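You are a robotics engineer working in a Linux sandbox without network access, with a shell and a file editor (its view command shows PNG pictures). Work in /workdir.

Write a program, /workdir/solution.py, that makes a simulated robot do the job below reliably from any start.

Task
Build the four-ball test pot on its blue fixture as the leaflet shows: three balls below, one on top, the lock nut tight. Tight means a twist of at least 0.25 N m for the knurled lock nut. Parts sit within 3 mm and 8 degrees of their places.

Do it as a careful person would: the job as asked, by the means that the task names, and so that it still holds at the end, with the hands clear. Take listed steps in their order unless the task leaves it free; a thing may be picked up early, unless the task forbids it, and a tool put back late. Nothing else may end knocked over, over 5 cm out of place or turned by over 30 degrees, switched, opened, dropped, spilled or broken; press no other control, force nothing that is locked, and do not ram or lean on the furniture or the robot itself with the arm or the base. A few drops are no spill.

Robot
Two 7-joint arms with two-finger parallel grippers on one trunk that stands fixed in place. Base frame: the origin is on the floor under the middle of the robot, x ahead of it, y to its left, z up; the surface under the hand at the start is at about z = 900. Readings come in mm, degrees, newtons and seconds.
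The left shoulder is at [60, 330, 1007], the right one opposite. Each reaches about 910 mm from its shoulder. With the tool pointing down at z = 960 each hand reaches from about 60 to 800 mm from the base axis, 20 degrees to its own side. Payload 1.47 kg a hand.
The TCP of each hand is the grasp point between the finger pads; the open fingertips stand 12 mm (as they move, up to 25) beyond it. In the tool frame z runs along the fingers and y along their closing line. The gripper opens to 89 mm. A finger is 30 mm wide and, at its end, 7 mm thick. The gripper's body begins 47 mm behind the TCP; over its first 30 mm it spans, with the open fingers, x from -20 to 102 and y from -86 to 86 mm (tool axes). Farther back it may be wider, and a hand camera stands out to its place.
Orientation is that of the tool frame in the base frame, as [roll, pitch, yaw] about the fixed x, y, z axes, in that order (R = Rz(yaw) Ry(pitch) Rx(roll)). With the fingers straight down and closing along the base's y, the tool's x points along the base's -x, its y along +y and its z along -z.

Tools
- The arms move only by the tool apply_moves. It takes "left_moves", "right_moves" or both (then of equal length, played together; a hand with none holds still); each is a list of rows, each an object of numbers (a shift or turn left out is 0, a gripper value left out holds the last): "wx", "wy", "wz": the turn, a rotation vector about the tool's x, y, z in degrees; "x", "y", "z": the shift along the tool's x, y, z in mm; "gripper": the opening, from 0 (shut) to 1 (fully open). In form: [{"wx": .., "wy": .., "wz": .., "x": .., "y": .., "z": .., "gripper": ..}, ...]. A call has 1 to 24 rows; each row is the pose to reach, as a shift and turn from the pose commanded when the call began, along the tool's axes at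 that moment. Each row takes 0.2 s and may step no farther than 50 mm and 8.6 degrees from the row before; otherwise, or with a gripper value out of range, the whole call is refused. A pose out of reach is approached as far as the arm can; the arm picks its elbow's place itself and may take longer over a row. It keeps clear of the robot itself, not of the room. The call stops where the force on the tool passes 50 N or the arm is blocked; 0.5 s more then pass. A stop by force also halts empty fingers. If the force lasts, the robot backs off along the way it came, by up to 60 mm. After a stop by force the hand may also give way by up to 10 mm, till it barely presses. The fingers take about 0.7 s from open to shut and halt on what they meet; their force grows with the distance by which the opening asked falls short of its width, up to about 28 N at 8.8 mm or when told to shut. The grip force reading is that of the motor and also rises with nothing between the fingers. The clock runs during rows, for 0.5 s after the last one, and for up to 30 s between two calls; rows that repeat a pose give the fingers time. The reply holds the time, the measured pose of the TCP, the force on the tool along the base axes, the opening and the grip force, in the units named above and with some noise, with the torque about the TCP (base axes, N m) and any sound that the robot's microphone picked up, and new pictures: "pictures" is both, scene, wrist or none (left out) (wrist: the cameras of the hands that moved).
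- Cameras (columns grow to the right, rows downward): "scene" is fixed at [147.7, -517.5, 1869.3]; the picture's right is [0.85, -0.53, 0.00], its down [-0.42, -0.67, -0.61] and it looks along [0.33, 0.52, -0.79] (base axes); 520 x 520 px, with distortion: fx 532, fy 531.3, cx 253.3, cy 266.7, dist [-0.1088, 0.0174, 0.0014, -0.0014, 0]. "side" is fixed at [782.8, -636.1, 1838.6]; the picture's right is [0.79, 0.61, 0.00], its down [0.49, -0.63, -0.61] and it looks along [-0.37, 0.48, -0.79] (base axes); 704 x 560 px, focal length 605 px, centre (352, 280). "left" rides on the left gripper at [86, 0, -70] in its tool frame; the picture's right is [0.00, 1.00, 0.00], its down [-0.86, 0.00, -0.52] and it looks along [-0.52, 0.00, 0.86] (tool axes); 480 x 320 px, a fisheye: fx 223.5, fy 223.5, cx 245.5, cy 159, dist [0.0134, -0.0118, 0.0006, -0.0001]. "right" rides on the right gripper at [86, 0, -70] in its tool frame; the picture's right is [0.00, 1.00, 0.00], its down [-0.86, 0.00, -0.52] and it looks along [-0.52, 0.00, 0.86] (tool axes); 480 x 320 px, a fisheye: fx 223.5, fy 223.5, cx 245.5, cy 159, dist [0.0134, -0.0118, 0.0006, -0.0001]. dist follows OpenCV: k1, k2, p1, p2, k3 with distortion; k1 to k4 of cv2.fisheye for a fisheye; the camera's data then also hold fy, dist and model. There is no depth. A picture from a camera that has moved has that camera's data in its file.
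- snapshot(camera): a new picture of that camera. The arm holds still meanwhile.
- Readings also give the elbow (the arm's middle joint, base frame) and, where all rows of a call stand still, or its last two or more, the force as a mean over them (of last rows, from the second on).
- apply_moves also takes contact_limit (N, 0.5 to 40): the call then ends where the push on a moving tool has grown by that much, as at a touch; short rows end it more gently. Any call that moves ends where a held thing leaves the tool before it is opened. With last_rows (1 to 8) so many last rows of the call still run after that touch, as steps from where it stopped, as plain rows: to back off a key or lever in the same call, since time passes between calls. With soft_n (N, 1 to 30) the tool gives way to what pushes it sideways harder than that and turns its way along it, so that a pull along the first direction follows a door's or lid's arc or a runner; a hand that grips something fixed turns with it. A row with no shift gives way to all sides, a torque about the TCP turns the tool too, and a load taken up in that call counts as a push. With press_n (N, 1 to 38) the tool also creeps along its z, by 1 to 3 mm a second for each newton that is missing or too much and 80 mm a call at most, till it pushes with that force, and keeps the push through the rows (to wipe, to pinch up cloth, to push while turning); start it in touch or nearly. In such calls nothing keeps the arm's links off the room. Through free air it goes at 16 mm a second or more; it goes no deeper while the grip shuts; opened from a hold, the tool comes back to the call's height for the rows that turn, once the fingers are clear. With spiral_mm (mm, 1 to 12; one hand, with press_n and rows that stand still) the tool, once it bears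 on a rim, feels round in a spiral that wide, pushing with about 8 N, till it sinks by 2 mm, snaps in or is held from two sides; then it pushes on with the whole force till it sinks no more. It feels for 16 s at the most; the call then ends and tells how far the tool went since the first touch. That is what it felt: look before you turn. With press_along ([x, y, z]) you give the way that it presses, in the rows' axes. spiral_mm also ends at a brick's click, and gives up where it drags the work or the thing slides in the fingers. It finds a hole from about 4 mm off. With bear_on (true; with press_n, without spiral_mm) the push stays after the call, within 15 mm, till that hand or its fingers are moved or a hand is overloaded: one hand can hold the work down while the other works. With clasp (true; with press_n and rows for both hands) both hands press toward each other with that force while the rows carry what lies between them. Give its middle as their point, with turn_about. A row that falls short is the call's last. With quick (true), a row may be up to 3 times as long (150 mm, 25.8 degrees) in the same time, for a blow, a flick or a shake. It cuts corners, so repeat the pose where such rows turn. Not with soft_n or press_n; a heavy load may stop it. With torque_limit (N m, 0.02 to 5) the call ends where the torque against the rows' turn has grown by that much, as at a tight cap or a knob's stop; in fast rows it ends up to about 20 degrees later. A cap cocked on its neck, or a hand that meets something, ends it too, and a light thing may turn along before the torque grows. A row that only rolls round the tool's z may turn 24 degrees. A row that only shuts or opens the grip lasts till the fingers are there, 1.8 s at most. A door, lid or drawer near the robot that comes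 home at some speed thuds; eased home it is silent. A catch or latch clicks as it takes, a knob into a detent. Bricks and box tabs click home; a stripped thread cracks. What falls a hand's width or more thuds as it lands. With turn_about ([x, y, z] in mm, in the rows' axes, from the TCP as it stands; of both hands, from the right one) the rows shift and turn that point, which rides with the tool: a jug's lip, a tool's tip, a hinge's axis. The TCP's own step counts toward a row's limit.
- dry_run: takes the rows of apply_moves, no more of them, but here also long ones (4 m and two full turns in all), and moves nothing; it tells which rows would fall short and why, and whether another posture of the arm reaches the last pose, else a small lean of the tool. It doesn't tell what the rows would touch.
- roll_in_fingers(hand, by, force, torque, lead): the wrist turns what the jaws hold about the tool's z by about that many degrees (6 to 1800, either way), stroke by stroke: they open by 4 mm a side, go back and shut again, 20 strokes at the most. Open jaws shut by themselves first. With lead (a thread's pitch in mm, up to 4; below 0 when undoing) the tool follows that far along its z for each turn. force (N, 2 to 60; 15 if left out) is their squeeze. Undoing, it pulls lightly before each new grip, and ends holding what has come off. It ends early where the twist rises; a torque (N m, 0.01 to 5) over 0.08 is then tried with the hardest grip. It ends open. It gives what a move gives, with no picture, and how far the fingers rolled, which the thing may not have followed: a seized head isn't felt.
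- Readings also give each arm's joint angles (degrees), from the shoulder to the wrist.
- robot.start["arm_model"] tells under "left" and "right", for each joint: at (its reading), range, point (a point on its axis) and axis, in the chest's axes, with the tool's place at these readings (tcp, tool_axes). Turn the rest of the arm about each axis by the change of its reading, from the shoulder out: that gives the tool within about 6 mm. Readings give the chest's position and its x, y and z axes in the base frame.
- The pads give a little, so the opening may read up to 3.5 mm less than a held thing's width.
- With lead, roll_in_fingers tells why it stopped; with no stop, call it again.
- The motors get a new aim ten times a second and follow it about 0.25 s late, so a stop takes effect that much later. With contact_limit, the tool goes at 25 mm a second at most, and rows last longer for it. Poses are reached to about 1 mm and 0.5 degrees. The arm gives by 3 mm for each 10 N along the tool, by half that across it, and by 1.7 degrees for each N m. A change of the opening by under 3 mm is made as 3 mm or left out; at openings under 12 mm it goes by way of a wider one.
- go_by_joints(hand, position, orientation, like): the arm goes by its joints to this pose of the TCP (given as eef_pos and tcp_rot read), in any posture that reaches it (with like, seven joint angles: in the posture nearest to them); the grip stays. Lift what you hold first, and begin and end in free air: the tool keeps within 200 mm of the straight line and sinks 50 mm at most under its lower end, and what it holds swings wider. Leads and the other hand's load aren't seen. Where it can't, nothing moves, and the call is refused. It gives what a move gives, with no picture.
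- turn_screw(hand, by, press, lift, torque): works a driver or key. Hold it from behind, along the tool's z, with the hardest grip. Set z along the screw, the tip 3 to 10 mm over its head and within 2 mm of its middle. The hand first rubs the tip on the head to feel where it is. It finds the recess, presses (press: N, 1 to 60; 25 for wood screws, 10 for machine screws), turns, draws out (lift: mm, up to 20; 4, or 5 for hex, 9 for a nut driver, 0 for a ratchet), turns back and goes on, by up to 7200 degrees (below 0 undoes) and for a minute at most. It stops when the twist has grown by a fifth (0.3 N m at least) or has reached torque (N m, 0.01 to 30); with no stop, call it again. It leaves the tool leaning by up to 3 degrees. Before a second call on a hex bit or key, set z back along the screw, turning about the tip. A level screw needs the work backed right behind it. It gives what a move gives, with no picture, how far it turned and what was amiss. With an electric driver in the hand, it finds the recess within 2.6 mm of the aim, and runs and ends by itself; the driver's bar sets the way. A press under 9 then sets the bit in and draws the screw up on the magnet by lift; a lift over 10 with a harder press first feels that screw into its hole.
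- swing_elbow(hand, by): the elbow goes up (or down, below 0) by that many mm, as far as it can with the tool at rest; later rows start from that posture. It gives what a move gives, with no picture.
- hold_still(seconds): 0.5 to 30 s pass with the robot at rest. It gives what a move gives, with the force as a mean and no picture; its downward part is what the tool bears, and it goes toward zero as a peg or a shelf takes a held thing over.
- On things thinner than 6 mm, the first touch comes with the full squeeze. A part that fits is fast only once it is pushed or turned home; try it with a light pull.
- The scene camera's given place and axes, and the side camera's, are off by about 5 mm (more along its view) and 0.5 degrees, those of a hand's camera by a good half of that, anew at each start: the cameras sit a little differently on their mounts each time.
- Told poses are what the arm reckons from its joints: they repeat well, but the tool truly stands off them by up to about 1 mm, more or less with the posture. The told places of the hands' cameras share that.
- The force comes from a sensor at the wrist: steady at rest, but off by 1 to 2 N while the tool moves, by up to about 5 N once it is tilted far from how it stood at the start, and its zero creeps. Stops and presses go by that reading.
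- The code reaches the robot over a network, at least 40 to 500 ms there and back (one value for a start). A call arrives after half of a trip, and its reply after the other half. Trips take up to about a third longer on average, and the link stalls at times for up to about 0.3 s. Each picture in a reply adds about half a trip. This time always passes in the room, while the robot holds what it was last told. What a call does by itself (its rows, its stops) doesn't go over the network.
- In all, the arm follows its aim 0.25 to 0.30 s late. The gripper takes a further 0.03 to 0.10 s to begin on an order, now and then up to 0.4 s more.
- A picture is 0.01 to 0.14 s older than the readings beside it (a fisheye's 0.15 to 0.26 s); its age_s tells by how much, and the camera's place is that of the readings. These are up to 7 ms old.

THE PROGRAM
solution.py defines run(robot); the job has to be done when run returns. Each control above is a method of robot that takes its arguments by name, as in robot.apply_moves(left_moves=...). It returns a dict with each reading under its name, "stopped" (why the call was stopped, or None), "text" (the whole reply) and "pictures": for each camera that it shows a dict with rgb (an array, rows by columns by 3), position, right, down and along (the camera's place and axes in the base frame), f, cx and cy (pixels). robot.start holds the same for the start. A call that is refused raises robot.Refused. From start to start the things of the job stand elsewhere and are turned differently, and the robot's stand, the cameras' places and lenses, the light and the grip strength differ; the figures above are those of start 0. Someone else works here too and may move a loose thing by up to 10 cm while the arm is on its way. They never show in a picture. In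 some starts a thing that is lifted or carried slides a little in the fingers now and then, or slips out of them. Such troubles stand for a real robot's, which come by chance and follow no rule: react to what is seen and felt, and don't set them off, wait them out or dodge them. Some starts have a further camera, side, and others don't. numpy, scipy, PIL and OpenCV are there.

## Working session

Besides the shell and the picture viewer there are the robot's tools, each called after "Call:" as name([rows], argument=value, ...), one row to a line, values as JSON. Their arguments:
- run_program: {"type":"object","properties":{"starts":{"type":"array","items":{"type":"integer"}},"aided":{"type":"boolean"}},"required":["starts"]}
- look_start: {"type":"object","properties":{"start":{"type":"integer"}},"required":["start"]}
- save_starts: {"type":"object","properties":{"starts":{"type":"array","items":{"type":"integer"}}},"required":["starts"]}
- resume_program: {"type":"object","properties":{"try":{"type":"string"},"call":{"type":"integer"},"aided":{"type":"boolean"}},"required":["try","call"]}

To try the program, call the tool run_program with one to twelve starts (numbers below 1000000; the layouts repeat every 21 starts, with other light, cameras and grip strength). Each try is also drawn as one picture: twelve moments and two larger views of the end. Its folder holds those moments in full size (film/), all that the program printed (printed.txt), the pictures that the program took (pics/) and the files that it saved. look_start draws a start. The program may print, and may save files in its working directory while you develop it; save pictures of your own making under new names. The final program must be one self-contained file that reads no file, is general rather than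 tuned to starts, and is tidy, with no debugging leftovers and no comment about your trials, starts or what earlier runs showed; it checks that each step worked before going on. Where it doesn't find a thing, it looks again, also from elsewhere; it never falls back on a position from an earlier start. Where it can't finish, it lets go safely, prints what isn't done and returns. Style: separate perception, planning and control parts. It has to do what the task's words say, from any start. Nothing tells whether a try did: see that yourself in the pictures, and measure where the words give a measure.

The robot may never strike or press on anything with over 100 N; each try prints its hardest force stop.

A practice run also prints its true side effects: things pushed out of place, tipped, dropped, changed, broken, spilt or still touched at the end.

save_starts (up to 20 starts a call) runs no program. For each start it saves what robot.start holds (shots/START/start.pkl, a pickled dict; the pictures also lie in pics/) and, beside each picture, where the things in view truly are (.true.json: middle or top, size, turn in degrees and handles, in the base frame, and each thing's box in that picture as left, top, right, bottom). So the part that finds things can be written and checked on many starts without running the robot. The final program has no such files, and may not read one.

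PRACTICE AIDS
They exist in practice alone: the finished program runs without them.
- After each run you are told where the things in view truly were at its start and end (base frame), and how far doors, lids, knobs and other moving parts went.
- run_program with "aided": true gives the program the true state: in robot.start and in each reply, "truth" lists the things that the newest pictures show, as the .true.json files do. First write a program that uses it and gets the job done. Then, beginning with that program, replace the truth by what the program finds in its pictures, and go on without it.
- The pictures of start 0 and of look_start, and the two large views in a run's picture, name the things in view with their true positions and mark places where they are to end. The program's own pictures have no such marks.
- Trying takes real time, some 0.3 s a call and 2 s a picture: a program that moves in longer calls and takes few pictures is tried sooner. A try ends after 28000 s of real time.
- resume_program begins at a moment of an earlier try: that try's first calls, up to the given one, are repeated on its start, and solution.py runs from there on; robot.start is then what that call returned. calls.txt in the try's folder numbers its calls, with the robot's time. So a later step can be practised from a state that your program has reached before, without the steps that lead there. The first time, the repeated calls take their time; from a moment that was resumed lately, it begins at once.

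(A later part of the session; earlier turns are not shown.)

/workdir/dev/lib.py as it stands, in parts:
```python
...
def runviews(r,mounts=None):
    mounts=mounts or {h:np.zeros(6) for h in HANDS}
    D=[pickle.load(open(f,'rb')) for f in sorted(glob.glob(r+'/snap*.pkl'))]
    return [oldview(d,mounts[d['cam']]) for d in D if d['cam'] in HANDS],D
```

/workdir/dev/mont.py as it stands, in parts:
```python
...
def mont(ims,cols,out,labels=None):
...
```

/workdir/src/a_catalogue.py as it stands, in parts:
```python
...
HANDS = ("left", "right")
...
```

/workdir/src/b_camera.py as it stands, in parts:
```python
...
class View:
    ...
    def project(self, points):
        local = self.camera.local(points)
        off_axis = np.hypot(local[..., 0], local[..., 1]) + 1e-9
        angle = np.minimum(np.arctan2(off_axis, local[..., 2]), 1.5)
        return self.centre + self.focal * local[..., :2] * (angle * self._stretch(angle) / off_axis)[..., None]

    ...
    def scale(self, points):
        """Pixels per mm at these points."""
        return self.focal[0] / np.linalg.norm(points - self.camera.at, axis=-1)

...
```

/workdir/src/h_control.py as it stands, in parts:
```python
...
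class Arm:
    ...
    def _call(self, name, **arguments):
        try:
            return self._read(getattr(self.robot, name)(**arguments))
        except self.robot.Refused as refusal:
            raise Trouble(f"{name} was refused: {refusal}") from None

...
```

```bash
cd /workdir; cat src/f_plan.py src/h_control.py
```

```text
# ======================================================================================
# Planning
# ======================================================================================

class Trouble(Exception):
    """A step went otherwise than planned; the job may look again and retry."""


def hand_frame(at, azimuth, lean=0.0):
    """The tool pointing down with its camera side toward azimuth, and its fingers leaning that way."""
    lean_turn = Rotation.from_euler("y", lean, degrees=True).as_matrix()
    return Frame(np.array(at, float), turn_z(azimuth) @ np.diag([1.0, -1.0, -1.0]) @ lean_turn)


def hand_angles(tool):
    """The azimuth and lean of a tool frame."""
    azimuth = heading(tool.axes[:, 1]) + 90
    return azimuth, float(np.degrees(np.arctan2(tool.axes[:, 2] @ toward(azimuth), -tool.axes[2, 2])))


class Kinematics:
    """One arm's joints, from the model that the robot gives."""

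    MAX_TWIST = 150.0       # how far the camera side may turn from pointing away from the shoulder
    LEAST_BEND = 35.0       # of the elbow

    def __init__(self, start, hand):
        model = start["arm_model"][hand]
        chest = Frame(np.array(start["chest position"], float), np.array(start["chest axes"], float).T)
        self.rest, self.limits = np.array(model["at"]), np.array(model["range"])
        self.points, self.axes = chest.place(model["point"]), np.array(model["axis"]) @ chest.axes.T
        self.axes /= np.linalg.norm(self.axes, axis=1, keepdims=True)
        self.tcp = chest.place(model["tcp"])
        self.tool_axes = Rotation.from_matrix(chest.axes @ np.array(model["tool_axes"]).T).as_matrix()
        self.shoulder, self.sense = self.points[0], np.sign(self.axes[0, 2])

    def outward(self, at):
        return heading(np.asarray(at)[:2] - self.shoulder[:2])

    def twist(self, tool):
        return wrap(hand_angles(tool)[0] - self.outward(tool.at))

    def forward(self, joints):
        """For rows of joint angles: TCPs, tool axes, and a point and the direction of each joint's axis."""
        turn, shift = np.tile(np.eye(3), (len(joints), 1, 1)), np.zeros((len(joints), 3))
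        points, axes = [], []
        for i in range(7):
            points.append(turn @ self.points[i] + shift)
            axes.append(turn @ self.axes[i])
            turn = turn @ Rotation.from_rotvec(np.outer(joints[:, i] - self.rest[i], self.axes[i]), degrees=True).as_matrix()
            shift = points[-1] - turn @ self.points[i]
        return turn @ self.tcp + shift, turn @ self.tool_axes, np.stack(points, 1), np.stack(axes, 1)

    def inverse(self, tools):
        """Elbow-up joint angles for these tool frames, and which of them are reached."""
        at, axes = np.array([tool.at for tool in tools]), np.array([tool.axes for tool in tools])
        twists = np.array([self.twist(tool) for tool in tools])
        joints = np.tile([0, 15, 0, 90, 0, 70, 0.0], (len(tools), 1))
        joints[:, 0], joints[:, 6] = [self.sense * self.outward(p) for p in at], -self.sense * twists
        for step in range(32):
            tcp, turned, points, pivots = self.forward(joints)
            miss = np.hstack([(at - tcp) / 300, Rotation.from_matrix(axes @ turned.transpose(0, 2, 1)).as_rotvec()])
            effect = np.concatenate([np.cross(pivots, tcp[:, None] - points) / 300, pivots], 2)
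            upright = np.diag([0, 0, 3e-3, 0, 1e-3, 0, 0]) * (step < 22)
            change = np.linalg.solve(effect @ effect.transpose(0, 2, 1) + upright + 1e-3 * np.eye(7),
                                     effect @ miss[..., None] - (np.radians(joints) @ upright)[..., None])
            joints = np.clip(joints + np.clip(np.degrees(change[..., 0]), -15, 15), *(self.limits + (6, -6)).T)
            joints[:, 3] = np.clip(joints[:, 3], self.LEAST_BEND, 158)
        return joints, (np.linalg.norm(miss, axis=1) < 1e-3) & (np.abs(twists) <= self.MAX_TWIST) & (joints[:, 5] > 8)

    def between(self, start, goal, pace=40.0, turn_pace=8.0):
        """Tool frames along the straight way, turning the way round that the wrist allows."""
        (_, lean0), (_, lean1) = hand_angles(start), hand_angles(goal)
        azimuth0, azimuth1 = (self.outward(tool.at) + self.twist(tool) for tool in (start, goal))
        if abs(wrap(azimuth1 - azimuth0)) < 15:
            azimuth1 = azimuth0 + wrap(azimuth1 - azimuth0)
        count = max(np.linalg.norm(goal.at - start.at) / pace, np.hypot(azimuth1 - azimuth0, lean1 - lean0) / turn_pace)
        return [hand_frame(start.at + share * (goal.at - start.at), azimuth0 + share * (azimuth1 - azimuth0),
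                           lean0 + share * (lean1 - lean0))
                for share in np.linspace(0, 1, int(np.ceil(max(count, 1))) + 1)[1:]]

    def swing(self, joints0, joints1):
        """Tool frames along the way that the joints take from one posture to another."""
        count = int(np.abs(np.subtract(joints1, joints0))[:6].max() / 1.5 + abs(joints1[6] - joints0[6]) / 12) + 2
        tcp, axes, _, _ = self.forward(np.linspace(joints0, joints1, count))
        return [Frame(at, turned) for at, turned in zip(tcp, axes)]


def box_distance(points, frame, box):
    low, high = np.array(box[0::2]), np.array(box[1::2])
    beyond = np.abs(frame.local(points) - (low + high) / 2) - (high - low) / 2
    return np.linalg.norm(np.maximum(beyond, 0), axis=-1) + np.minimum(beyond.max(-1), 0)


def cylinder_distance(points, frame, radius, height):
    local = frame.local(points)
    out, over = np.hypot(local[..., 0], local[..., 1]) - radius, np.abs(local[..., 2] - height / 2) - height / 2
    return np.hypot(np.maximum(out, 0), np.maximum(over, 0)) + np.minimum(np.maximum(out, over), 0)


def leaflet_distance(points, frame):
    """Never more than the true distance to the wedge that the leaflet's stand fills."""
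    x, y, z = np.moveaxis(frame.local(points), -1, 0)
    top, lean = leaflet_point(0, LEAFLET_LENGTH), np.radians(LEAFLET_LEAN)
    front, side = z * np.sin(lean) - y * np.cos(lean), np.abs(x) - LEAFLET_WIDTH / 2
    section = np.maximum.reduce([front, z - top[2], y - LEAFLET_FOOT])
    return np.hypot(np.maximum(section, 0), np.maximum(side, 0)) + np.minimum(np.maximum(section, side), 0)


@dataclass(eq=False)
class Item:
    """A part and where it was last seen."""
    kind: Kind
    frame: Frame

    def distance(self, points):
        if self.kind is BALL:
            return np.linalg.norm(points - self.frame.place((0, 0, BALL_R)), axis=-1) - BALL_R
        rims = {r: z for r, z in self.kind.outline[1:4:2] if r > 0}
        parts = [cylinder_distance(points, self.frame, r, z + 0.4) for r, z in rims.items()]
        if self.kind is POT:
            handle = (20, HANDLE_END, -HANDLE_R, HANDLE_R, 0, HANDLE_Z + HANDLE_R)
            parts.append(box_distance(points, self.frame, handle))
        return np.minimum.reduce(parts)


@dataclass
class Scene:
    """What is known of the table."""
    fixture: Frame = None
    leaflet: Frame = None
    board: Frame = None
    loose: list = field(default_factory=list)
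    built: list = field(default_factory=list)

    def distance(self, points, skip=()):
        """From each point to the nearest thing on the table, the table itself aside."""
        parts = [item.distance(points) for item in self.loose + self.built if item not in skip]
        if self.fixture:
            parts += [box_distance(points, self.fixture, (*PLATE, 0, PLATE_H + 0.4)),
                      box_distance(points, self.fixture, (*POSTS, 0, POSTS_H)),
                      cylinder_distance(points, self.fixture, PIN_R, PLATE_H + PIN_H + 1)]
        if self.board:
            parts += [box_distance(points, self.board, (*BOARD, 0, BOARD_PLATE_H)),
                      box_distance(points, self.board, (*BOARD_SEATS, 0, BOARD_H))]
        if self.leaflet:
            parts.append(leaflet_distance(points, self.leaflet) - 4)
        return np.minimum.reduce(parts + [np.full(points.shape[:-1], 500.0)])

    def in_sight(self, eye, target):
        """Whether nothing tall stands between."""
        way = np.linspace(eye, target + (0, 0, 8), 40)
        way = way[np.linalg.norm(way[:, :2] - target[:2], axis=1) > 32]
        return not len(way) or self.distance(way).min() > 3


def box_skin(box, spacing):
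    grids = [np.linspace(a, b, int(np.ceil((b - a) / spacing)) + 1) for a, b in zip(box[0::2], box[1::2])]
    points = np.array(list(product(*grids)))
    return points[np.any((points == box[0::2]) | (points == box[1::2]), axis=1)]


@lru_cache(maxsize=None)
def hand_skin(gap):
    """Points on the hand in the tool frame, and the room that each needs beyond the asked margin."""
    skins = [box_skin(box, 5 if i < 2 else 10 if i < 8 else 24) for i, box in enumerate(hand_boxes(gap))]
    return np.vstack(skins), np.concatenate([np.full(len(skin), 0 if i < 4 else 5) for i, skin in enumerate(skins)])


@dataclass
class Load:
    """A part in the fingers; hold is its frame in the tool frame."""
    kind: Kind
    hold: Frame

    def skin(self):
        points = [Edges.circle((0, 0, z), r, 16).points for r, z in self.kind.outline[:2]]
        if self.kind is POT:
            points.append(Edges.line((20, 0, HANDLE_Z - HANDLE_R), (HANDLE_END + 10, 0, HANDLE_Z - HANDLE_R), 12).points)
        return self.hold.place(np.vstack(points))

    def tool_for(self, frame):
        """The tool frame that brings the part to this frame."""
        return frame.carry(self.hold.inverse())


def clearance(scene, tools, gap, load=None, skip=(), table=True):
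    """For each tool frame, the least room between the hand with its load and the things on the table."""
    points, extra = hand_skin(round(gap))
    if load:
        skin = load.skin()
        points, extra = np.vstack([points, skin]), np.concatenate([extra, np.zeros(len(skin))])
    placed = np.array([tool.place(points) for tool in tools])
    room = scene.distance(placed, skip)
    if table:
        room = np.minimum(room, placed[..., 2] - TABLE_Z)
    return (room - extra).min(1)


def arm_is_clear(scene, kinematics, joints):
    """For rows of joint angles: whether wrist and forearm keep off the leaflet."""
    _, _, points, _ = kinematics.forward(joints)
    return scene.distance(np.linspace(points[:, 5], points[:, 3], 8)).min(0) > 70


def first_feasible(scene, kinematics, tools, gap, margin, wanted=lambda tool: True):
    """The first of these tool frames that the arm reaches with room to spare, or None."""
    for first in range(0, len(tools), 60):
        batch = tools[first:first + 60]
        joints, reached = kinematics.inverse(batch)
        for tool, good in zip(batch, reached & arm_is_clear(scene, kinematics, joints)):
            if good and wanted(tool) and clearance(scene, [tool], gap)[0] > margin:
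                return tool
    return None


def plan_view(scene, kinematics, target, azimuth, distance, floor, strict=1.0):
    """A tool frame from which the open hand's camera sees the target, from about above and this far away.

    The camera side points toward azimuth as nearly as strict asks; the TCP stays above floor.
    """
    options = []
    for turn, lean, down, side, far in product((0, -25, 25, -50, 50, -90, 90), (0, 15, 30, 45), (-20, -5, 8),
                                               (0, -20, 20), (1, 1.25, 1.6, 2)):
        tool = hand_frame((0, 0, 0), azimuth + turn, lean)
        ray = tool.axes @ Rotation.from_euler("xy", (side, -CAMERA_LEAN - down), degrees=True).apply((0, 0, 1))
        tool = tool.shifted(target - far * distance * ray - tool.axes @ CAMERA_AT)
        slant = np.degrees(np.arccos(-ray[2]))
        if tool.at[2] >= floor:
            options.append((strict * abs(turn) + 100 * (far - 1) + slant + 0.3 * abs(side) + 0.5 * lean, tool))
    tools = [tool for _, tool in sorted(options, key=lambda option: option[0])]
    return first_feasible(scene, kinematics, tools, FULL_GAP, 20, lambda tool: scene.in_sight(tool.place(CAMERA_AT), target))


def plan_route(scene, kinematics, start, joints, goal, gap, load=None):
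    """Legs (tool frame, joint angles or None for a straight line) from start to goal, as low as is safe."""
    ends = clearance(scene, [start, goal], gap, load)
    far = start.distance(goal) > 90 or Rotation.from_matrix(start.axes.T @ goal.axes).magnitude() > np.radians(25)
    by_joints = far and load is None

    def backed_off(tool, height, pull):
        rise = max(height - tool.at[2], 0)
        return tool.shifted(np.array([0, 0, rise]) - pull * max(rise, 40) * toward(kinematics.outward(tool.at)))

    def line_is_free(a, b, need):
        tools = kinematics.between(a, b, 12.0)
        return clearance(scene, tools, gap, load).min() >= need and kinematics.inverse(tools[::3] + [b])[1].all()

    lowest, highest = sorted((start.at[2], goal.at[2]))
    heights = [lowest] + [highest + lift for lift in (0, 20, 45, 80, 130, 200, 270)]
    for height, pull0, pull1 in sorted(product(heights, (0, 0.6, 2), (0, 0.6, 2)), key=lambda way: way[0] + 70 * sum(way[1:])):
        up, over = backed_off(start, height, pull0), backed_off(goal, height, pull1)
        need = 22 if by_joints else 12 if far else min(8, ends.min() - 1)
        (_, posture), reached = kinematics.inverse([up, over])
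        if not reached[1] or not (reached[0] or np.allclose(up.at, start.at)):
            continue
        if by_joints:
            before = joints if np.allclose(up.at, start.at) else posture_near(kinematics, joints, up)
            if clearance(scene, kinematics.swing(before, posture), gap).min() < need:
                continue
        elif not line_is_free(up, over, need):
            continue
        legs = [(start, up, min(8, ends[0] - 1)), (over, goal, min(8, ends[1] - 1))]
        if all(np.allclose(a.at, b.at) or line_is_free(a, b, room) for a, b, room in legs):
            route = [(up, None)] if not np.allclose(up.at, start.at) else []
            route.append((over, posture if by_joints else None))
            return route + ([(goal, None)] if not np.allclose(over.at, goal.at) else [])
    raise Trouble("no free way for the hand")


def posture_near(kinematics, joints, tool):
    """About the posture that the arm has after going straight from these joint angles to the tool frame."""
    joints = np.array([joints], float)
    for _ in range(12):
        tcp, turned, points, pivots = kinematics.forward(joints)
        miss = np.hstack([(tool.at - tcp[0]) / 300, Rotation.from_matrix(tool.axes @ turned[0].T).as_rotvec()])
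        effect = np.hstack([np.cross(pivots[0], tcp[0] - points[0]) / 300, pivots[0]])
        joints += np.degrees(np.linalg.solve(effect @ effect.T + 1e-3 * np.eye(7), effect @ miss)).clip(-8, 8)
    return joints[0]


# ======================================================================================
# Control
# ======================================================================================

class Arm:
    """One arm with its gripper and camera; the only place where the robot is called."""

    def __init__(self, robot, hand):
        self.robot, self.hand = robot, hand
        self.kinematics = Kinematics(robot.start, hand)
        self.mount = np.zeros(6)
        self.load = None
        self.axes = None
        self._read(robot.start)

    def _read(self, reply):
        """Keeps the readings.  The arm ignores very small turns, so rows go by the orientation last asked."""
        reading = lambda name: reply[f"{self.hand}_{name}"]
        measured = Rotation.from_euler("xyz", reading("tcp_rot"), degrees=True)
        self.tool = Frame(np.array(reading("eef_pos"), float), measured.as_matrix())
        if self.axes is None or (measured.inv() * Rotation.from_matrix(self.axes)).magnitude() > np.radians(0.8):
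            self.axes = self.tool.axes
        self.gap, self.joints = reading("finger_gap"), np.array(reading("joint angles"))
        self.force, self.moment = np.array(reading("wrist_force")), np.array(reading("moment"))
        return reply

    def _call(self, name, **arguments):
        try:
            return self._read(getattr(self.robot, name)(**arguments))
        except self.robot.Refused as refusal:
            raise Trouble(f"{name} was refused: {refusal}") from None

    def _rows(self, rows, **options):
        return self._call("apply_moves", **{f"{self.hand}_moves": rows}, **options)

    @property
    def aim(self):
        return Frame(self.tool.at, self.axes)

    def follow(self, tools, gap=None, **options):
        """Goes through these tool frames; tells whether something stopped the hand."""
        while tools:
            aim, rows = self.aim, []
            for tool in tools[:20]:
                turn = Rotation.from_matrix(aim.axes.T @ tool.axes).as_rotvec(degrees=True)
                rows.append(dict(zip(("x", "y", "z", "wx", "wy", "wz"), map(float, (*aim.local(tool.at), *turn)))))
            if gap is not None:
                rows[0]["gripper"] = float(np.clip(gap / FULL_GAP, 0, 1))
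            self.axes, tools = tools[len(rows) - 1].axes, tools[len(rows):]
            if self._rows(rows, **options)["stopped"]:
                return True
        return False

    def line(self, goal, pace=40.0, gap=None):
        """A straight move through free air."""
        if self.follow(self.kinematics.between(self.aim, goal, pace), gap):
            raise Trouble("the hand was stopped on its way")
        if np.linalg.norm(self.tool.at - goal.at) > 4:
            raise Trouble("the hand fell short")

    def feel(self, goal, limit=3.0, pace=3.0):
        """A slow straight move that ends at a touch; tells whether it touched."""
        return self.follow(self.kinematics.between(self.aim, goal, pace), contact_limit=limit)

    def swing(self, goal, posture):
        """A move by the joints, which also brings the elbow back up."""
        orientation = Rotation.from_matrix(goal.axes).as_euler("xyz", degrees=True)
        self.axes = goal.axes
        reply = self._call("go_by_joints", hand=self.hand, position=goal.at.tolist(), orientation=orientation.tolist(),
                           like=posture.tolist())
        if reply["stopped"]:
            raise Trouble("the hand was stopped on its way")

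    def travel(self, scene, goal):
        for tool, posture in plan_route(scene, self.kinematics, self.aim, self.joints, goal, self.gap, self.load):
            if posture is None:
                self.line(tool, 30.0 if self.load else 45.0)
            else:
                self.swing(tool, posture)

    def set_gap(self, gap):
        self._rows([{"gripper": float(np.clip(gap / FULL_GAP, 0, 1))}])

    def look(self):
        picture = self._call("snapshot", camera=self.hand)["pictures"][self.hand]
        return View(picture, self.hand, self.tool, self.gap, self.mount)
```

```bash
cd /workdir; cat dev/rec.py dev/x_survey.py dev/lib.py dev/use.sh; cat lay.py
```

```text
# development recorder: wraps the robot, logs calls and keeps pictures with their readings
import pickle,time
class Rec:
    def __init__(s,robot):
        s._r=robot; s.start=robot.start; s.Refused=robot.Refused; s.n=0; s.calls=0; s.truth=robot.start.get('truth'); s.log=open('log.txt','w'); s.tag=''
        pickle.dump(robot.start,open('start.pkl','wb'))
    def __getattr__(s,name):
        f=getattr(s._r,name)
        def call(**kw):
            try: r=f(**kw)
            except s.Refused as e:
                s.log.write(f'REFUSED {name} {e}\n'); s.log.flush(); raise
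            s.calls+=1; s.last=r
            h=kw.get('hand') or kw.get('camera') or ('left' if 'left_moves' in kw else 'right')
            if h not in('left','right'): h='left'
            if r.get('truth'): s.truth=r['truth']
            opts={k:v for k,v in kw.items() if k not in('left_moves','right_moves','hand','camera','like','orientation','position')}
            rows=kw.get(h+'_moves'); note=''
            if rows: note=f"{len(rows)}x"+str({k:round(v,2) for k,v in rows[-1].items() if abs(v)>.005 or k=='gripper'})
            if name=='snapshot':
                d=dict(r['pictures'][kw['camera']]); d.update(cam=kw['camera'],tcp=r[h+'_eef_pos'],rot=r[h+'_tcp_rot'],gap=r[h+'_finger_gap'],truth=r.get('truth'),tag=s.tag,joints=r[h+'_joint angles'])
                pickle.dump(d,open(f'snap{s.n:03d}.pkl','wb')); note=f'#{s.n}'; s.n+=1
            extra={k:v for k,v in r.items() if k not in('text','stopped','clock','truth','pictures') and not k.startswith(('left_','right_','chest')) and 'joints allow' not in k}
            s.log.write(f"{s.calls} {r.get('clock')} {name[:5]} {h[0]} {note} {opts or ''} > {r.get(h+'_eef_pos')} {r.get(h+'_tcp_rot')} g{r.get(h+'_finger_gap')} gf{r.get(h+'_grip_force')} F{r.get(h+'_wrist_force')} M{r.get(h+'_moment')} {r.get('stopped') or ''} {extra or ''} q{[round(a) for a in r.get(h+'_joint angles',[])]}\n"); s.log.flush()
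            return r
        return call
from rec import Rec
def run(robot):
    robot=Rec(robot); arms={h:Arm(robot,h) for h in HANDS}; scene=Scene(); side={'left':1,'right':-1}
    views=[View(robot.start['pictures'][h],h,arms[h].tool,arms[h].gap,arms[h].mount) for h in HANDS]
    def park(h): arms[h].travel(scene,hand_frame((300,450*side[h],1150),0))
    park('right'); fx={}
    for h in HANDS:
        a=arms[h]; s=side[h]; robot.tag='survey'
        for x,y,az,lean in ((420,330,0,20),(420,80,0,20),(600,60,0,35),(600,320,0,35)):
            a.travel(scene,hand_frame((x,s*y,1110),az,lean)); views.append(a.look())
        t=time.time(); sf,scene.fixture=search_fixture(views); sl,L=search_leaflet(views); print(h,'fixture',sf,scene.fixture.at,'leaflet',sl,L.place([0,96.5,0]),L.yaw,time.time()-t)
        if sl>0.42: scene.leaflet=L
        c=scene.fixture.place((26,0,12)); out=a.kinematics.outward(c); robot.tag='cal'
        for turn in (-110*s,0,110*s):
            t=time.time(); tool=plan_view(scene,a.kinematics,c,out+turn,170,990); print('  view',tool.at,np.round(hand_angles(tool)),round(a.kinematics.twist(tool)),round(time.time()-t,1))
            a.travel(scene,tool); views.append(a.look())
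        vs=views_of([v for v in views if v.hand==h],c,7); a.mount[:],fx[h]=calibrate(vs,scene.fixture); print('  cal',len(vs),a.mount,fx[h].at,fx[h].yaw,support(vs,PLATE,fx[h]))
        robot.tag='far'
        for y in (100,350):
            tool=plan_view(scene,a.kinematics,np.array([800,s*y,900.]),0,280,1040)
            if tool: print('  far',tool.at,np.round(hand_angles(tool))); a.travel(scene,tool); views.append(a.look())
        robot.tag='ball'
        for t in list(robot.truth):
            c=np.array(t['centre'])
            if t['name']=='steel test ball' and (c[1]>-100)==(h=='left'):
                tool=plan_view(scene,a.kinematics,c,a.kinematics.outward(c),150,990,0.3); a.travel(scene,tool); a.look()
        park(h)
import sys,glob,pickle,time,json
sys.path.insert(0,'/workdir/dev')
from mont import mont,load,z as zoom
import numpy as np
np.set_printoptions(suppress=True,linewidth=200,precision=2)
for _f in sorted(glob.glob('/workdir/src/*.py')): exec(compile(open(_f).read(),_f,'exec'))
def oldview(d,mount=None):
    return View(d,d['cam'],Frame(np.array(d['tcp']),Rotation.from_euler('xyz',d['rot'],degrees=True).as_matrix()),d['gap'],np.zeros(6) if mount is None else mount)
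def runviews(r,mounts=None):
    mounts=mounts or {h:np.zeros(6) for h in HANDS}
    D=[pickle.load(open(f,'rb')) for f in sorted(glob.glob(r+'/snap*.pkl'))]
    return [oldview(d,mounts[d['cam']]) for d in D if d['cam'] in HANDS],D
#!/bin/bash
# use.sh FILE: development solution = src + FILE
cd /workdir; { cat src/*.py; echo "import sys,time; sys.path.insert(0,'/workdir/dev'); np.set_printoptions(suppress=True,linewidth=200,precision=2)"; cat "$1"; } > solution.py; python3 -m py_compile solution.py
import json,glob,pickle
for s in range(21):
    try: d=pickle.load(open(f'shots/{s}/start.pkl','rb'))
    except: continue
    th={}
    for f in glob.glob(f'shots/{s}/pics/*.true.json'):
        for t in json.load(open(f))['things']:
            th[(t['name'],tuple(t['centre']))]=t
    print('--',s,[c for c in ('scene','side','left','right') if c in d], d['left_eef_pos'],d['right_eef_pos'])
    print('   ', '; '.join(f"{k[0].split()[-1]} {k[1][0]:.0f},{k[1][1]:.0f},{k[1][2]:.0f}"+(f" y{t['yaw']:.0f}" if 'pot' in k[0] or 'board' in k[0] else '')+(f" T{t['tilt']}" if t['tilt'] else '') for k,t in sorted(th.items())))
```

```bash
cd /workdir; python3 - <<'E'
import re
p='src/h_control.py'; s=open(p).read()
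s=s.replace('''        picture = self._call("snapshot", camera=self.hand)["pictures"][self.hand]''','''        picture = self.robot.snapshot(camera=self.hand)["pictures"][self.hand]''')
open(p,'w').write(s)
p='dev/rec.py'; s=open(p).read()
s=s.replace("s.tag=''\n","s.tag=''; s.last=robot.start\n")
s=s.replace("s.calls+=1; s.last=r\n","s.calls+=1; raw=r\n            if name=='snapshot': r={**s.last,**r}\n            else: s.last=r\n")
s=s.replace("            return r\n","            return raw\n")
open(p,'w').write(s)
E
dev/use.sh dev/x_survey.py; cat dev/rec.py | head -20; cat dev/mont.py; python3 lay.py
```

```text
# development recorder: wraps the robot, logs calls and keeps pictures with their readings
import pickle,time
class Rec:
    def __init__(s,robot):
        s._r=robot; s.start=robot.start; s.Refused=robot.Refused; s.n=0; s.calls=0; s.truth=robot.start.get('truth'); s.log=open('log.txt','w'); s.tag=''; s.last=robot.start
        pickle.dump(robot.start,open('start.pkl','wb'))
    def __getattr__(s,name):
        f=getattr(s._r,name)
        def call(**kw):
            try: r=f(**kw)
            except s.Refused as e:
                s.log.write(f'REFUSED {name} {e}\n'); s.log.flush(); raise
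            s.calls+=1; raw=r
            if name=='snapshot': r={**s.last,**r}
            else: s.last=r
            h=kw.get('hand') or kw.get('camera') or ('left' if 'left_moves' in kw else 'right')
            if h not in('left','right'): h='left'
            if r.get('truth'): s.truth=r['truth']
            opts={k:v for k,v in kw.items() if k not in('left_moves','right_moves','hand','camera','like','orientation','position')}
            rows=kw.get(h+'_moves'); note=''
import cv2,numpy as np,pickle,sys
def load(run,i): return pickle.load(open(f'{run}/snap{i:03d}.pkl','rb'))
def mont(ims,cols,out,labels=None):
    ims=[i.copy() for i in ims]
    h=max(i.shape[0] for i in ims); w=max(i.shape[1] for i in ims)
    rows=(len(ims)+cols-1)//cols
    M=np.zeros((rows*h,cols*w,3),np.uint8)
    for k,i in enumerate(ims):
        if i.ndim==2: i=cv2.cvtColor(i,cv2.COLOR_GRAY2BGR)
        if labels: cv2.putText(i,str(labels[k]),(4,16),0,0.5,(255,0,0),1,cv2.LINE_AA)
        M[k//cols*h:k//cols*h+i.shape[0],k%cols*w:k%cols*w+i.shape[1]]=i
    cv2.imwrite(out,M[:,:,::-1])
def z(a,f): return cv2.resize(np.ascontiguousarray(a),None,fx=f,fy=f,interpolation=cv2.INTER_CUBIC)
-- 0 [] [358.6, 157.4, 1168.9] [280.4, -524.5, 1247.6]
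    board 490,-150,908 y-90; chuck 548,-223,923; cup 500,159,906; ring 662,-93,905; disc 427,156,904; collar 821,-130,906; nut 444,19,918; pot 562,274,916 y142; ball 442,166,915; ball 456,-235,906; ball 545,-282,906; ball 603,-230,906
-- 1 [] [335.1, 203.3, 1222.6] [367.9, -133.0, 1217.8]
    board 490,-200,908 y-90; chuck 670,-163,923; cup 413,313,906; ring 750,39,905; disc 654,196,904; collar 430,-19,906; nut 662,114,918; pot 537,213,916 y-159; ball 399,-249,906; ball 448,52,906; ball 459,-92,906; ball 630,-102,906
-- 2 [] [320.0, 23.2, 1224.9] [341.6, -312.5, 1177.4]
    board 490,-300,908 y-90; chuck 590,-269,923; cup 690,32,906; ring 709,-52,905; disc 413,27,904; collar 386,-153,906; nut 529,-449,918; pot 611,223,916 y-174; ball 469,-28,906; ball 668,-432,906; ball 681,-215,906; ball 721,-427,906
-- 3 [] [320.2, 4.9, 1186.4] [435.0, -460.1, 1175.8]
    board 490,-300,908 y-90; chuck 515,-456,923; cup 528,52,906; ring 474,-128,905; disc 667,-5,904; collar 699,-87,906; nut 394,-216,918; pot 589,203,916 y-105; ball 574,-121,918; ball 579,-343,906; ball 673,-342,906; ball 762,-305,906
-- 4 [] [385.1, 72.1, 1175.5] [315.2, -232.5, 1241.8]
    board 590,-300,908 y-90; chuck 426,-246,923; cup 581,21,906; ring 798,-178,905; disc 496,-51,904; collar 687,-353,906; nut 496,-177,918; pot 725,135,916 y34; ball 554,-422,906; ball 620,-398,906
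-- 5 [] [366.9, 137.5, 1255.2] [355.1, -166.0, 1217.2]
    board 540,-250,908 y-90; chuck 695,-181,923; cup 544,124,906; ring 643,-314,905; disc 529,210,904; collar 866,-266,906; nut 476,-104,918; pot 710,63,916 y-10; ball 454,-260,906; ball 530,-43,906; ball 650,-51,918; ball 725,-367,906
-- 6 [] [336.1, 201.1, 1217.1] [353.6, -168.1, 1193.4]
    board 527,-116,908 y-76; chuck 595,159,923; cup 475,189,906; ring 635,-110,905; disc 421,-9,904; collar 754,-181,906; nut 703,48,918; pot 552,271,916 y-162; ball 489,-84,906; ball 556,-284,906; ball 588,-262,906; ball 638,-130,917
-- 7 [] [373.0, 119.5, 1232.9] [349.4, -176.3, 1165.9]
    board 490,-150,908 y-90; chuck 644,-161,923; cup 332,49,906; ring 472,13,905; disc 686,245,904; collar 818,-187,906; nut 673,129,918; pot 452,327,916 y-130; ball 392,-52,906; ball 563,129,906; ball 584,-65,906; ball 611,-250,906
-- 8 [] [351.6, 172.2, 1231.7] [369.9, -130.0, 1222.9]
    board 490,-100,908 y-90; chuck 393,-73,923; cup 682,176,906; ring 621,-219,905; disc 264,190,904; collar 786,-85,906; nut 652,-102,918; pot 571,442,916 y135; ball 523,-8,906; ball 528,178,906; ball 573,-1,906; ball 724,43,906
-- 9 [] [334.4, 203.1, 1248.2] [385.2, -66.8, 1208.0]
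    board 490,-50,908 y-90; chuck 500,135,923; cup 482,247,906; ring 561,-119,905; disc 689,257,904; collar 776,-149,906; nut 613,-231,918; pot 662,396,916 y-14; ball 393,144,906; ball 472,186,906; ball 542,247,906; ball 780,-19,906
-- 10 [] [369.0, 131.5, 1173.1] [338.1, -196.5, 1242.1]
    board 490,-200,908 y-90; chuck 747,-184,923; cup 693,-5,906; ring 668,164,905; disc 541,118,904; collar 388,62,906; nut 667,-149,918; pot 593,280,916 y121; ball 521,142,906; ball 601,-101,906; ball 660,-355,906; ball 676,-293,906
-- 11 [] [342.5, 189.9, 1217.9] [305.8, -95.9, 1253.0]
    board 490,-50,908 y-90; chuck 491,85,923; cup 629,268,906; ring 434,246,905; disc 665,4,904; collar 766,0,906; nut 846,-17,918; pot 619,484,916 y40; ball 476,-183,906; ball 547,237,906; ball 560,-30,906; ball 671,-134,906
-- 12 [] [334.4, 202.5, 1247.0] [372.8, -118.7, 1227.8]
    board 490,-100,908 y-90; chuck 703,76,923; cup 646,356,906; ring 553,-243,905; disc 494,33,904; collar 582,-63,906; nut 728,-80,918; pot 547,265,916 y48; ball 396,87,906; ball 430,-141,906; ball 554,-167,906; ball 614,-216,906
-- 13 [] [388.2, 50.7, 1197.2] [303.6, -246.5, 1247.6]
    board 540,-250,908 y-90; chuck 599,-434,923; cup 489,-45,906; ring 700,-307,905; disc 510,86,904; collar 826,-217,906; nut 407,-101,918; pot 671,151,916 y58; ball 460,-329,906; ball 652,-383,906; ball 710,-132,906; ball 756,-278,906
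-- 14 [] [312.2, 74.2, 1249.4] [343.9, -187.9, 1245.7]
    board 540,-250,908 y-90; chuck 661,-289,923; cup 409,-1,906; ring 477,-181,905; disc 560,235,904; collar 728,-90,906; nut 499,-47,918; pot 641,131,916 y139; ball 506,-383,906; ball 634,-219,906; ball 680,-174,906; ball 809,-239,906
-- 15 [] [369.7, 127.9, 1247.5] [305.2, -99.1, 1254.9]
    board 490,-150,908 y-90; chuck 649,-112,923; cup 572,183,906; ring 319,-50,905; disc 488,253,904; collar 820,-158,906; nut 694,107,918; pot 681,252,916 y108; ball 404,135,906; ball 647,-211,906; ball 678,-243,906; ball 686,-143,906
-- 16 [] [320.3, 6.1, 1243.6] [381.5, -432.6, 1213.0]
    board 490,-300,908 y-90; chuck 382,-261,923; cup 426,219,906; ring 561,-316,905; disc 681,-205,904; collar 649,-372,906; nut 754,-422,918; pot 466,-26,916 y52; ball 427,-397,906; ball 440,-156,906; ball 457,-408,906; ball 581,-191,906
-- 17 [] [316.1, 52.3, 1237.5] [317.1, -230.2, 1249.2]
    board 385,-195,908 y-52; chuck 663,-163,923; cup 475,-39,906; ring 411,-381,905; disc 583,-229,904; collar 619,-327,906; nut 756,-401,918; pot 686,-32,916 y118; ball 398,-64,906; ball 422,-94,906; ball 450,-227,906; ball 707,-154,906
-- 18 [] [376.6, 105.9, 1165.3] [320.9, -224.7, 1208.5]
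    board 540,-250,908 y-90; chuck 591,-404,923; cup 514,-9,906; ring 450,-201,905; disc 706,68,904; collar 519,-89,906; nut 402,-93,918; pot 646,203,916 y51; ball 638,-202,906; ball 652,59,906; ball 826,-191,906
-- 19 [] [363.6, 145.5, 1191.6] [350.3, -173.2, 1193.2]
    board 540,-250,908 y-90; chuck 629,142,923; cup 512,281,906; ring 471,-110,905; disc 541,172,904; collar 701,-208,906; nut 414,-224,918; pot 732,54,916 y-105; ball 551,-156,906; ball 585,-281,906; ball 599,88,906; ball 645,-302,906
-- 20 [] [364.4, 142.4, 1179.7] [357.8, -598.0, 1179.2]
    board 540,-150,908 y-90; chuck 696,96,923; cup 614,156,906; ring 698,-145,905; disc 540,34,904; collar 755,-267,906; nut 522,-287,918; pot 540,270,916 y175; ball 456,72,906; ball 496,-66,906; ball 639,-43,906; ball 766,-138,906
```

Call:
run_program(starts=[4,11,17,0], aided=true)

```text
start 4: the program ran to its end; ended at 61 s after 47 calls; force stops 0; side effects: none; picture: runs/009_start4/film.png
truly, at the start (base frame, mm): bronze thrust disc middle [496.0, -51.0, 904.0], turned -6.0 degrees; steel ball pot middle [725.0, 135.0, 916.0], turned 34.0 degrees; black ball cup middle [581.0, 21.0, 906.0], turned 27.0 degrees; steel test ball middle [620.0, -398.0, 906.0], turned -19.0 degrees; steel test ball middle [554.0, -422.0, 906.0], turned 46.0 degrees; brass clamp ring middle [798.0, -178.0, 905.0], turned 179.0 degrees; black ball chuck middle [426.0, -246.0, 923.0], turned 78.0 degrees; green splash collar middle [687.0, -353.0, 906.0], turned -41.0 degrees; knurled lock nut middle [496.0, -177.0, 918.0], turned 50.0 degrees; ball board middle [590.0, -300.0, 908.0], turned -90.0 degrees
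truly, at the end (base frame, mm): bronze thrust disc middle [496.0, -51.0, 904.0], turned -6.0 degrees; steel ball pot middle [725.0, 135.0, 916.0], turned 34.0 degrees; black ball cup middle [581.0, 21.0, 906.0], turned 27.0 degrees; steel test ball middle [620.0, -398.0, 906.0], turned -19.0 degrees; steel test ball middle [628.0, -51.0, 906.0], turned 57.0 degrees; steel test ball middle [554.0, -422.0, 906.0], turned 46.0 degrees; steel test ball middle [668.0, -117.0, 918.0], turned 159.0 degrees; brass clamp ring middle [798.0, -178.0, 905.0], turned 179.0 degrees; black ball chuck middle [426.0, -246.0, 923.0], turned 78.0 degrees; green splash collar middle [687.0, -353.0, 906.0], turned -41.0 degrees; knurled lock nut middle [496.0, -177.0, 918.0], turned 50.0 degrees; pressure gauge middle [595.0, 480.0, 930.0], turned -90.0 degrees; peg board middle [595.0, 550.0, 911.0], turned -90.0 degrees; ball board middle [590.0, -300.0, 908.0], turned -90.0 degrees
left fixture 0.6588475704193115 [692. -83. 900.] leaflet 0.39310741424560547 [810.57 -31.25 900.  ] -119.99999999999999 1.281726360321045
  view [647.87 -46.5  991.73] [-55.  15.] -22 0.1
  view [629.15 -65.36 991.73] [-35.  15.] 0 0.1
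  view [618.01 -89.49 991.73] [-15.  15.] 22 0.1
  cal 5 [-3.3  -0.2   4.06 -0.05 -0.13  0.04] [690.46 -78.32 900.04] -90.00188928399767 [0.65]
  far [ 716.    100.   1089.48] [ 0. 15.]
  far [ 716.    350.   1089.48] [ 0. 15.]
right fixture 0.6731715202331543 [689. -77. 900.] leaflet 0.41955408453941345 [ 806.08 -156.07  900.  ] -143.0 1.7549564838409424
  view [ 696.18 -111.61  994.66] [130.   0.] 111 0.1
  view [ 638.9  -121.09 1008.82] [20.  0.] 0 0.1
  view [689.03 -91.79 994.66] [270.   0.] -111 0.1
  cal 6 [-0.67 -4.52 -2.91 -0.08  0.   -0.11] [690.68 -79.46 900.01] -89.94806923557896 [0.69]
  far [ 716.   -100.   1089.48] [ 0. 15.]
  far [ 716.   -350.   1089.48] [ 0. 15.]

start 11: the program ran to its end; ended at 76 s after 47 calls; force stops 0; side effects: none; picture: runs/009_start11/film.png
truly, at the start (base frame, mm): bronze thrust disc middle [665.0, 4.0, 904.0], turned 20.0 degrees; steel ball pot middle [619.0, 484.0, 916.0], turned 40.0 degrees; black ball cup middle [629.0, 268.0, 906.0], turned -35.0 degrees; steel test ball middle [476.0, -183.0, 906.0], turned 162.0 degrees; steel test ball middle [671.0, -134.0, 906.0], turned 12.0 degrees; steel test ball middle [547.0, 237.0, 906.0], turned -121.0 degrees; steel test ball middle [560.0, -30.0, 906.0], turned -139.0 degrees; brass clamp ring middle [434.0, 246.0, 905.0], turned 172.0 degrees; black ball chuck middle [491.0, 85.0, 923.0], turned -172.0 degrees; green splash collar middle [766.0, 0.0, 906.0], turned -11.0 degrees; knurled lock nut middle [846.0, -17.0, 918.0], turned 89.0 degrees; ball board middle [490.0, -50.0, 908.0], turned -90.0 degrees
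truly, at the end (base frame, mm): bronze thrust disc middle [665.0, 4.0, 904.0], turned 20.0 degrees; steel ball pot middle [619.0, 484.0, 916.0], turned 40.0 degrees; black ball cup middle [629.0, 268.0, 906.0], turned -35.0 degrees; steel test ball middle [476.0, -183.0, 906.0], turned 162.0 degrees; steel test ball middle [671.0, -134.0, 906.0], turned 12.0 degrees; steel test ball middle [547.0, 237.0, 906.0], turned -121.0 degrees; steel test ball middle [560.0, -30.0, 906.0], turned -139.0 degrees; brass clamp ring middle [434.0, 246.0, 905.0], turned 172.0 degrees; black ball chuck middle [491.0, 85.0, 923.0], turned -172.0 degrees; green splash collar middle [766.0, 0.0, 906.0], turned -11.0 degrees; knurled lock nut middle [846.0, -17.0, 918.0], turned 89.0 degrees; pressure gauge middle [495.0, 730.0, 930.0], turned -90.0 degrees
left fixture 0.6706221699714661 [593. 175. 900.] leaflet 0.6277371048927307 [829.49 276.68 900.  ] -88.99999999999999 1.3520634174346924
  view [ 626.35  190.54 1008.82] [231.   0.] -115 0.1
  view [ 542.56  166.13 1008.82] [-19.   0.] 0 0.1
  view [ 594.16   95.74 1008.82] [91.  0.] 115 0.1
  cal 7 [ 1.33  4.21 -0.04 -0.03  0.29 -0.23] [589.29 170.71 899.96] -89.9464573028261 [0.69]
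  far [ 716.    100.   1089.48] [ 0. 15.]
  far [ 716.    350.   1089.48] [ 0. 15.]
right fixture 0.7058044075965881 [590. 172. 900.] leaflet 0.5728267431259155 [826.5 272.  900. ] -89.99999999999999 1.578275442123413
  view [576.7   66.91 998.76] [127.   0.] 89 0.1
  view [ 550.36  110.41 1008.82] [42.  0.] 0 0.0
  view [509.94 141.26 998.76] [-43.   0.] -89 0.1
  cal 6 [-2.37  2.67  0.77 -0.06  0.06 -0.02] [589.31 169.59 900.  ] -89.93211080395864 [0.68]
  far [ 716.   -100.   1089.48] [ 0. 15.]
  far [ 716.   -350.   1089.48] [ 0. 15.]

start 17: the program ran to its end; ended at 69 s after 47 calls; force stops 0; side effects: none; picture: runs/009_start17/film.png
truly, at the start (base frame, mm): bronze thrust disc middle [583.0, -229.0, 904.0], turned 27.0 degrees; steel ball pot middle [686.0, -32.0, 916.0], turned 118.0 degrees; black ball cup middle [475.0, -39.0, 906.0], turned -168.0 degrees; steel test ball middle [422.0, -94.0, 906.0], turned 176.0 degrees; steel test ball middle [398.0, -64.0, 906.0], turned -47.0 degrees; steel test ball middle [707.0, -154.0, 906.0], turned 2.0 degrees; steel test ball middle [450.0, -227.0, 906.0], turned -16.0 degrees; brass clamp ring middle [411.0, -381.0, 905.0], turned -131.0 degrees; black ball chuck middle [663.0, -163.0, 923.0], turned 137.0 degrees; green splash collar middle [619.0, -327.0, 906.0], turned -91.0 degrees; knurled lock nut middle [756.0, -401.0, 918.0], turned -84.0 degrees; ball board middle [385.0, -195.0, 908.0], turned -52.0 degrees
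truly, at the end (base frame, mm): bronze thrust disc middle [583.0, -229.0, 904.0], turned 27.0 degrees; steel ball pot middle [686.0, -32.0, 916.0], turned 118.0 degrees; black ball cup middle [475.0, -39.0, 906.0], turned -168.0 degrees; steel test ball middle [422.0, -94.0, 906.0], turned 176.0 degrees; steel test ball middle [398.0, -64.0, 906.0], turned -47.0 degrees; steel test ball middle [707.0, -154.0, 906.0], turned 2.0 degrees; steel test ball middle [450.0, -227.0, 906.0], turned -16.0 degrees; brass clamp ring middle [411.0, -381.0, 905.0], turned -131.0 degrees; black ball chuck middle [663.0, -163.0, 923.0], turned 137.0 degrees; green splash collar middle [619.0, -327.0, 906.0], turned -91.0 degrees; knurled lock nut middle [756.0, -401.0, 918.0], turned -84.0 degrees; pressure gauge middle [495.0, 530.0, 930.0], turned -90.0 degrees; peg board middle [495.0, 600.0, 911.0], turned -90.0 degrees; ball board middle [385.0, -195.0, 908.0], turned -52.0 degrees; steel vessel head middle [610.0, 590.0, 925.0], turned -96.0 degrees
left fixture 0.6129984855651855 [593. -23. 900.] leaflet 0.5929964780807495 [907.63  31.35 900.  ] -76.0 1.2478208541870117
  view [602.23 -42.64 994.66] [215.   0.] -111 0.0
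  view [ 549.58  -18.13 1008.82] [-35.   0.] 0 0.1
  view [590.02 -59.81 994.66] [75.  0.] 111 0.1
  cal 7 [ 2.09  4.42 -0.42 -0.15  0.1  -0.04] [589.87 -29.26 899.97] -90.01005082496916 [0.68]
  far [ 716.    100.   1089.48] [ 0. 15.]
  far [ 716.    350.   1089.48] [ 0. 15.]
right fixture 0.7187710404396057 [590. -29. 900.] leaflet 0.575747013092041 [901.21  29.98 900.  ] -75.0 1.5691111087799072
  view [ 629.23  -91.04 1008.82] [137.   0.] 115 0.0
  view [ 542.72  -79.54 1008.82] [27.  0.] 0 0.1
  view [ 583.11   -2.18 1008.82] [-83.   0.] -115 0.1
  cal 7 [-1.04 -0.33  6.51 -0.38  0.11 -0.27] [590.28 -29.05 900.11] -90.1024724335499 [0.7]
  far [ 716.   -100.   1089.48] [ 0. 15.]
  far [ 716.   -350.   1089.48] [ 0. 15.]

start 0: the program ran to its end; ended at 81 s after 47 calls; force stops 0; side effects: none; picture: runs/009_start0/film.png
truly, at the start (base frame, mm): bronze thrust disc middle [427.0, 156.0, 904.0], turned -104.0 degrees; steel ball pot middle [562.0, 274.0, 916.0], turned 142.0 degrees; black ball cup middle [500.0, 159.0, 906.0], turned -74.0 degrees; steel test ball middle [545.0, -282.0, 906.0], turned 102.0 degrees; steel test ball middle [442.0, 166.0, 915.0], turned -57.0 degrees; steel test ball middle [456.0, -235.0, 906.0], turned 167.0 degrees; steel test ball middle [603.0, -230.0, 906.0], turned 18.0 degrees; brass clamp ring middle [662.0, -93.0, 905.0], turned 142.0 degrees; black ball chuck middle [548.0, -223.0, 923.0], turned 54.0 degrees; green splash collar middle [821.0, -130.0, 906.0], turned 126.0 degrees; knurled lock nut middle [444.0, 19.0, 918.0], turned 23.0 degrees; ball board middle [490.0, -150.0, 908.0], turned -90.0 degrees
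truly, at the end (base frame, mm): bronze thrust disc middle [427.0, 156.0, 904.0], turned -104.0 degrees; steel ball pot middle [562.0, 274.0, 916.0], turned 142.0 degrees; black ball cup middle [500.0, 159.0, 906.0], turned -74.0 degrees; steel test ball middle [545.0, -282.0, 906.0], turned 102.0 degrees; steel test ball middle [442.0, 166.0, 915.0], turned -57.0 degrees; steel test ball middle [456.0, -235.0, 906.0], turned 167.0 degrees; steel test ball middle [603.0, -230.0, 906.0], turned 18.0 degrees; brass clamp ring middle [662.0, -93.0, 905.0], turned 142.0 degrees; black ball chuck middle [548.0, -223.0, 923.0], turned 54.0 degrees; green splash collar middle [821.0, -130.0, 906.0], turned 126.0 degrees; knurled lock nut middle [444.0, 19.0, 918.0], turned 23.0 degrees; pressure gauge middle [495.0, 630.0, 930.0], turned -90.0 degrees; peg board middle [495.0, 700.0, 911.0], turned -90.0 degrees; ball board middle [490.0, -150.0, 908.0], turned -90.0 degrees
left fixture 0.7367813587188721 [587.  76. 900.] leaflet 0.6046093106269836 [781.13 184.41 900.  ] -85.0 1.294205904006958
  view [ 626.57   85.67 1008.82] [222.   0.] -115 0.0
  view [ 539.95   74.98 1008.82] [-28.   0.] 0 0.1
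  view [ 579.61   -2.76 1008.82] [82.  0.] 115 0.1
  cal 7 [ 2.83 -1.53  0.65  0.17  0.32  0.24] [589.3   70.45 900.  ] -89.9217904758081 [0.73]
  far [ 716.    100.   1089.48] [ 0. 15.]
  far [ 711.24  350.   1159.32] [ 0. 15.]
right fixture 0.7114742994308472 [590.  70. 900.] leaflet 0.6067007184028625 [784.26 179.73 900.  ] -86.0 1.6208007335662842
  view [ 633.75   13.61 1008.82] [145.   0.] 114 0.1
  view [ 546.48   13.28 1008.82] [35.  0.] 0 0.1
  view [ 576.01   95.4  1008.82] [-75.   0.] -114 0.1
  cal 7 [ 0.45 -0.02  7.02 -0.4   0.3   0.25] [589.41  70.96 900.07] -89.85340996063309 [0.69]
  far [ 716.   -100.   1089.48] [ 0. 15.]
  far [ 716.   -350.   1089.48] [ 0. 15.]
```

```bash
cd /workdir; cat > dev/t_b0.py <<'E'
from lib import *
ims=[];lab=[]
for s in (0,4,11,17):
    r=f'runs/009_start{s}'
    import re
    txt=open(r+'/printed.txt').read()
    cal=[np.array(m.split(),float) for m in re.findall(r'cal \d+ \[(.*?)\]',txt)]
    V,D=runviews(r,dict(zip(HANDS,cal)))
    for v,d in zip(V,D):
        if d['tag']=='ball':
            cs=[np.array(t['centre']) for t in d['truth'] if t['name']=='steel test ball']
            c=min(cs,key=lambda c:np.linalg.norm(v.project(c)-(240,110)))
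            p=v.project(c); im=cv2.getRectSubPix(d['rgb'],(60,60),tuple(p)); ims.append(zoom(im,4)); lab.append(f'{s} {v.scale(c):.2f}')
mont(ims,5,'v/b0.png',lab)
E
cd dev && python3 - <<'E'
import os; os.chdir('/workdir'); exec(open('dev/t_b0.py').read())
E
```

```text
Traceback (most recent call last):
  File "<stdin>", line 1, in <module>
  File "<string>", line 1, in <module>
ModuleNotFoundError: No module named 'lib'
```

View /workdir/v/b0.png

```text
The path /workdir/v/b0.png does not exist. Please provide a valid path.
```

```bash
cd /workdir; python3 dev/t_b0.py
```

```text
(no output)
```

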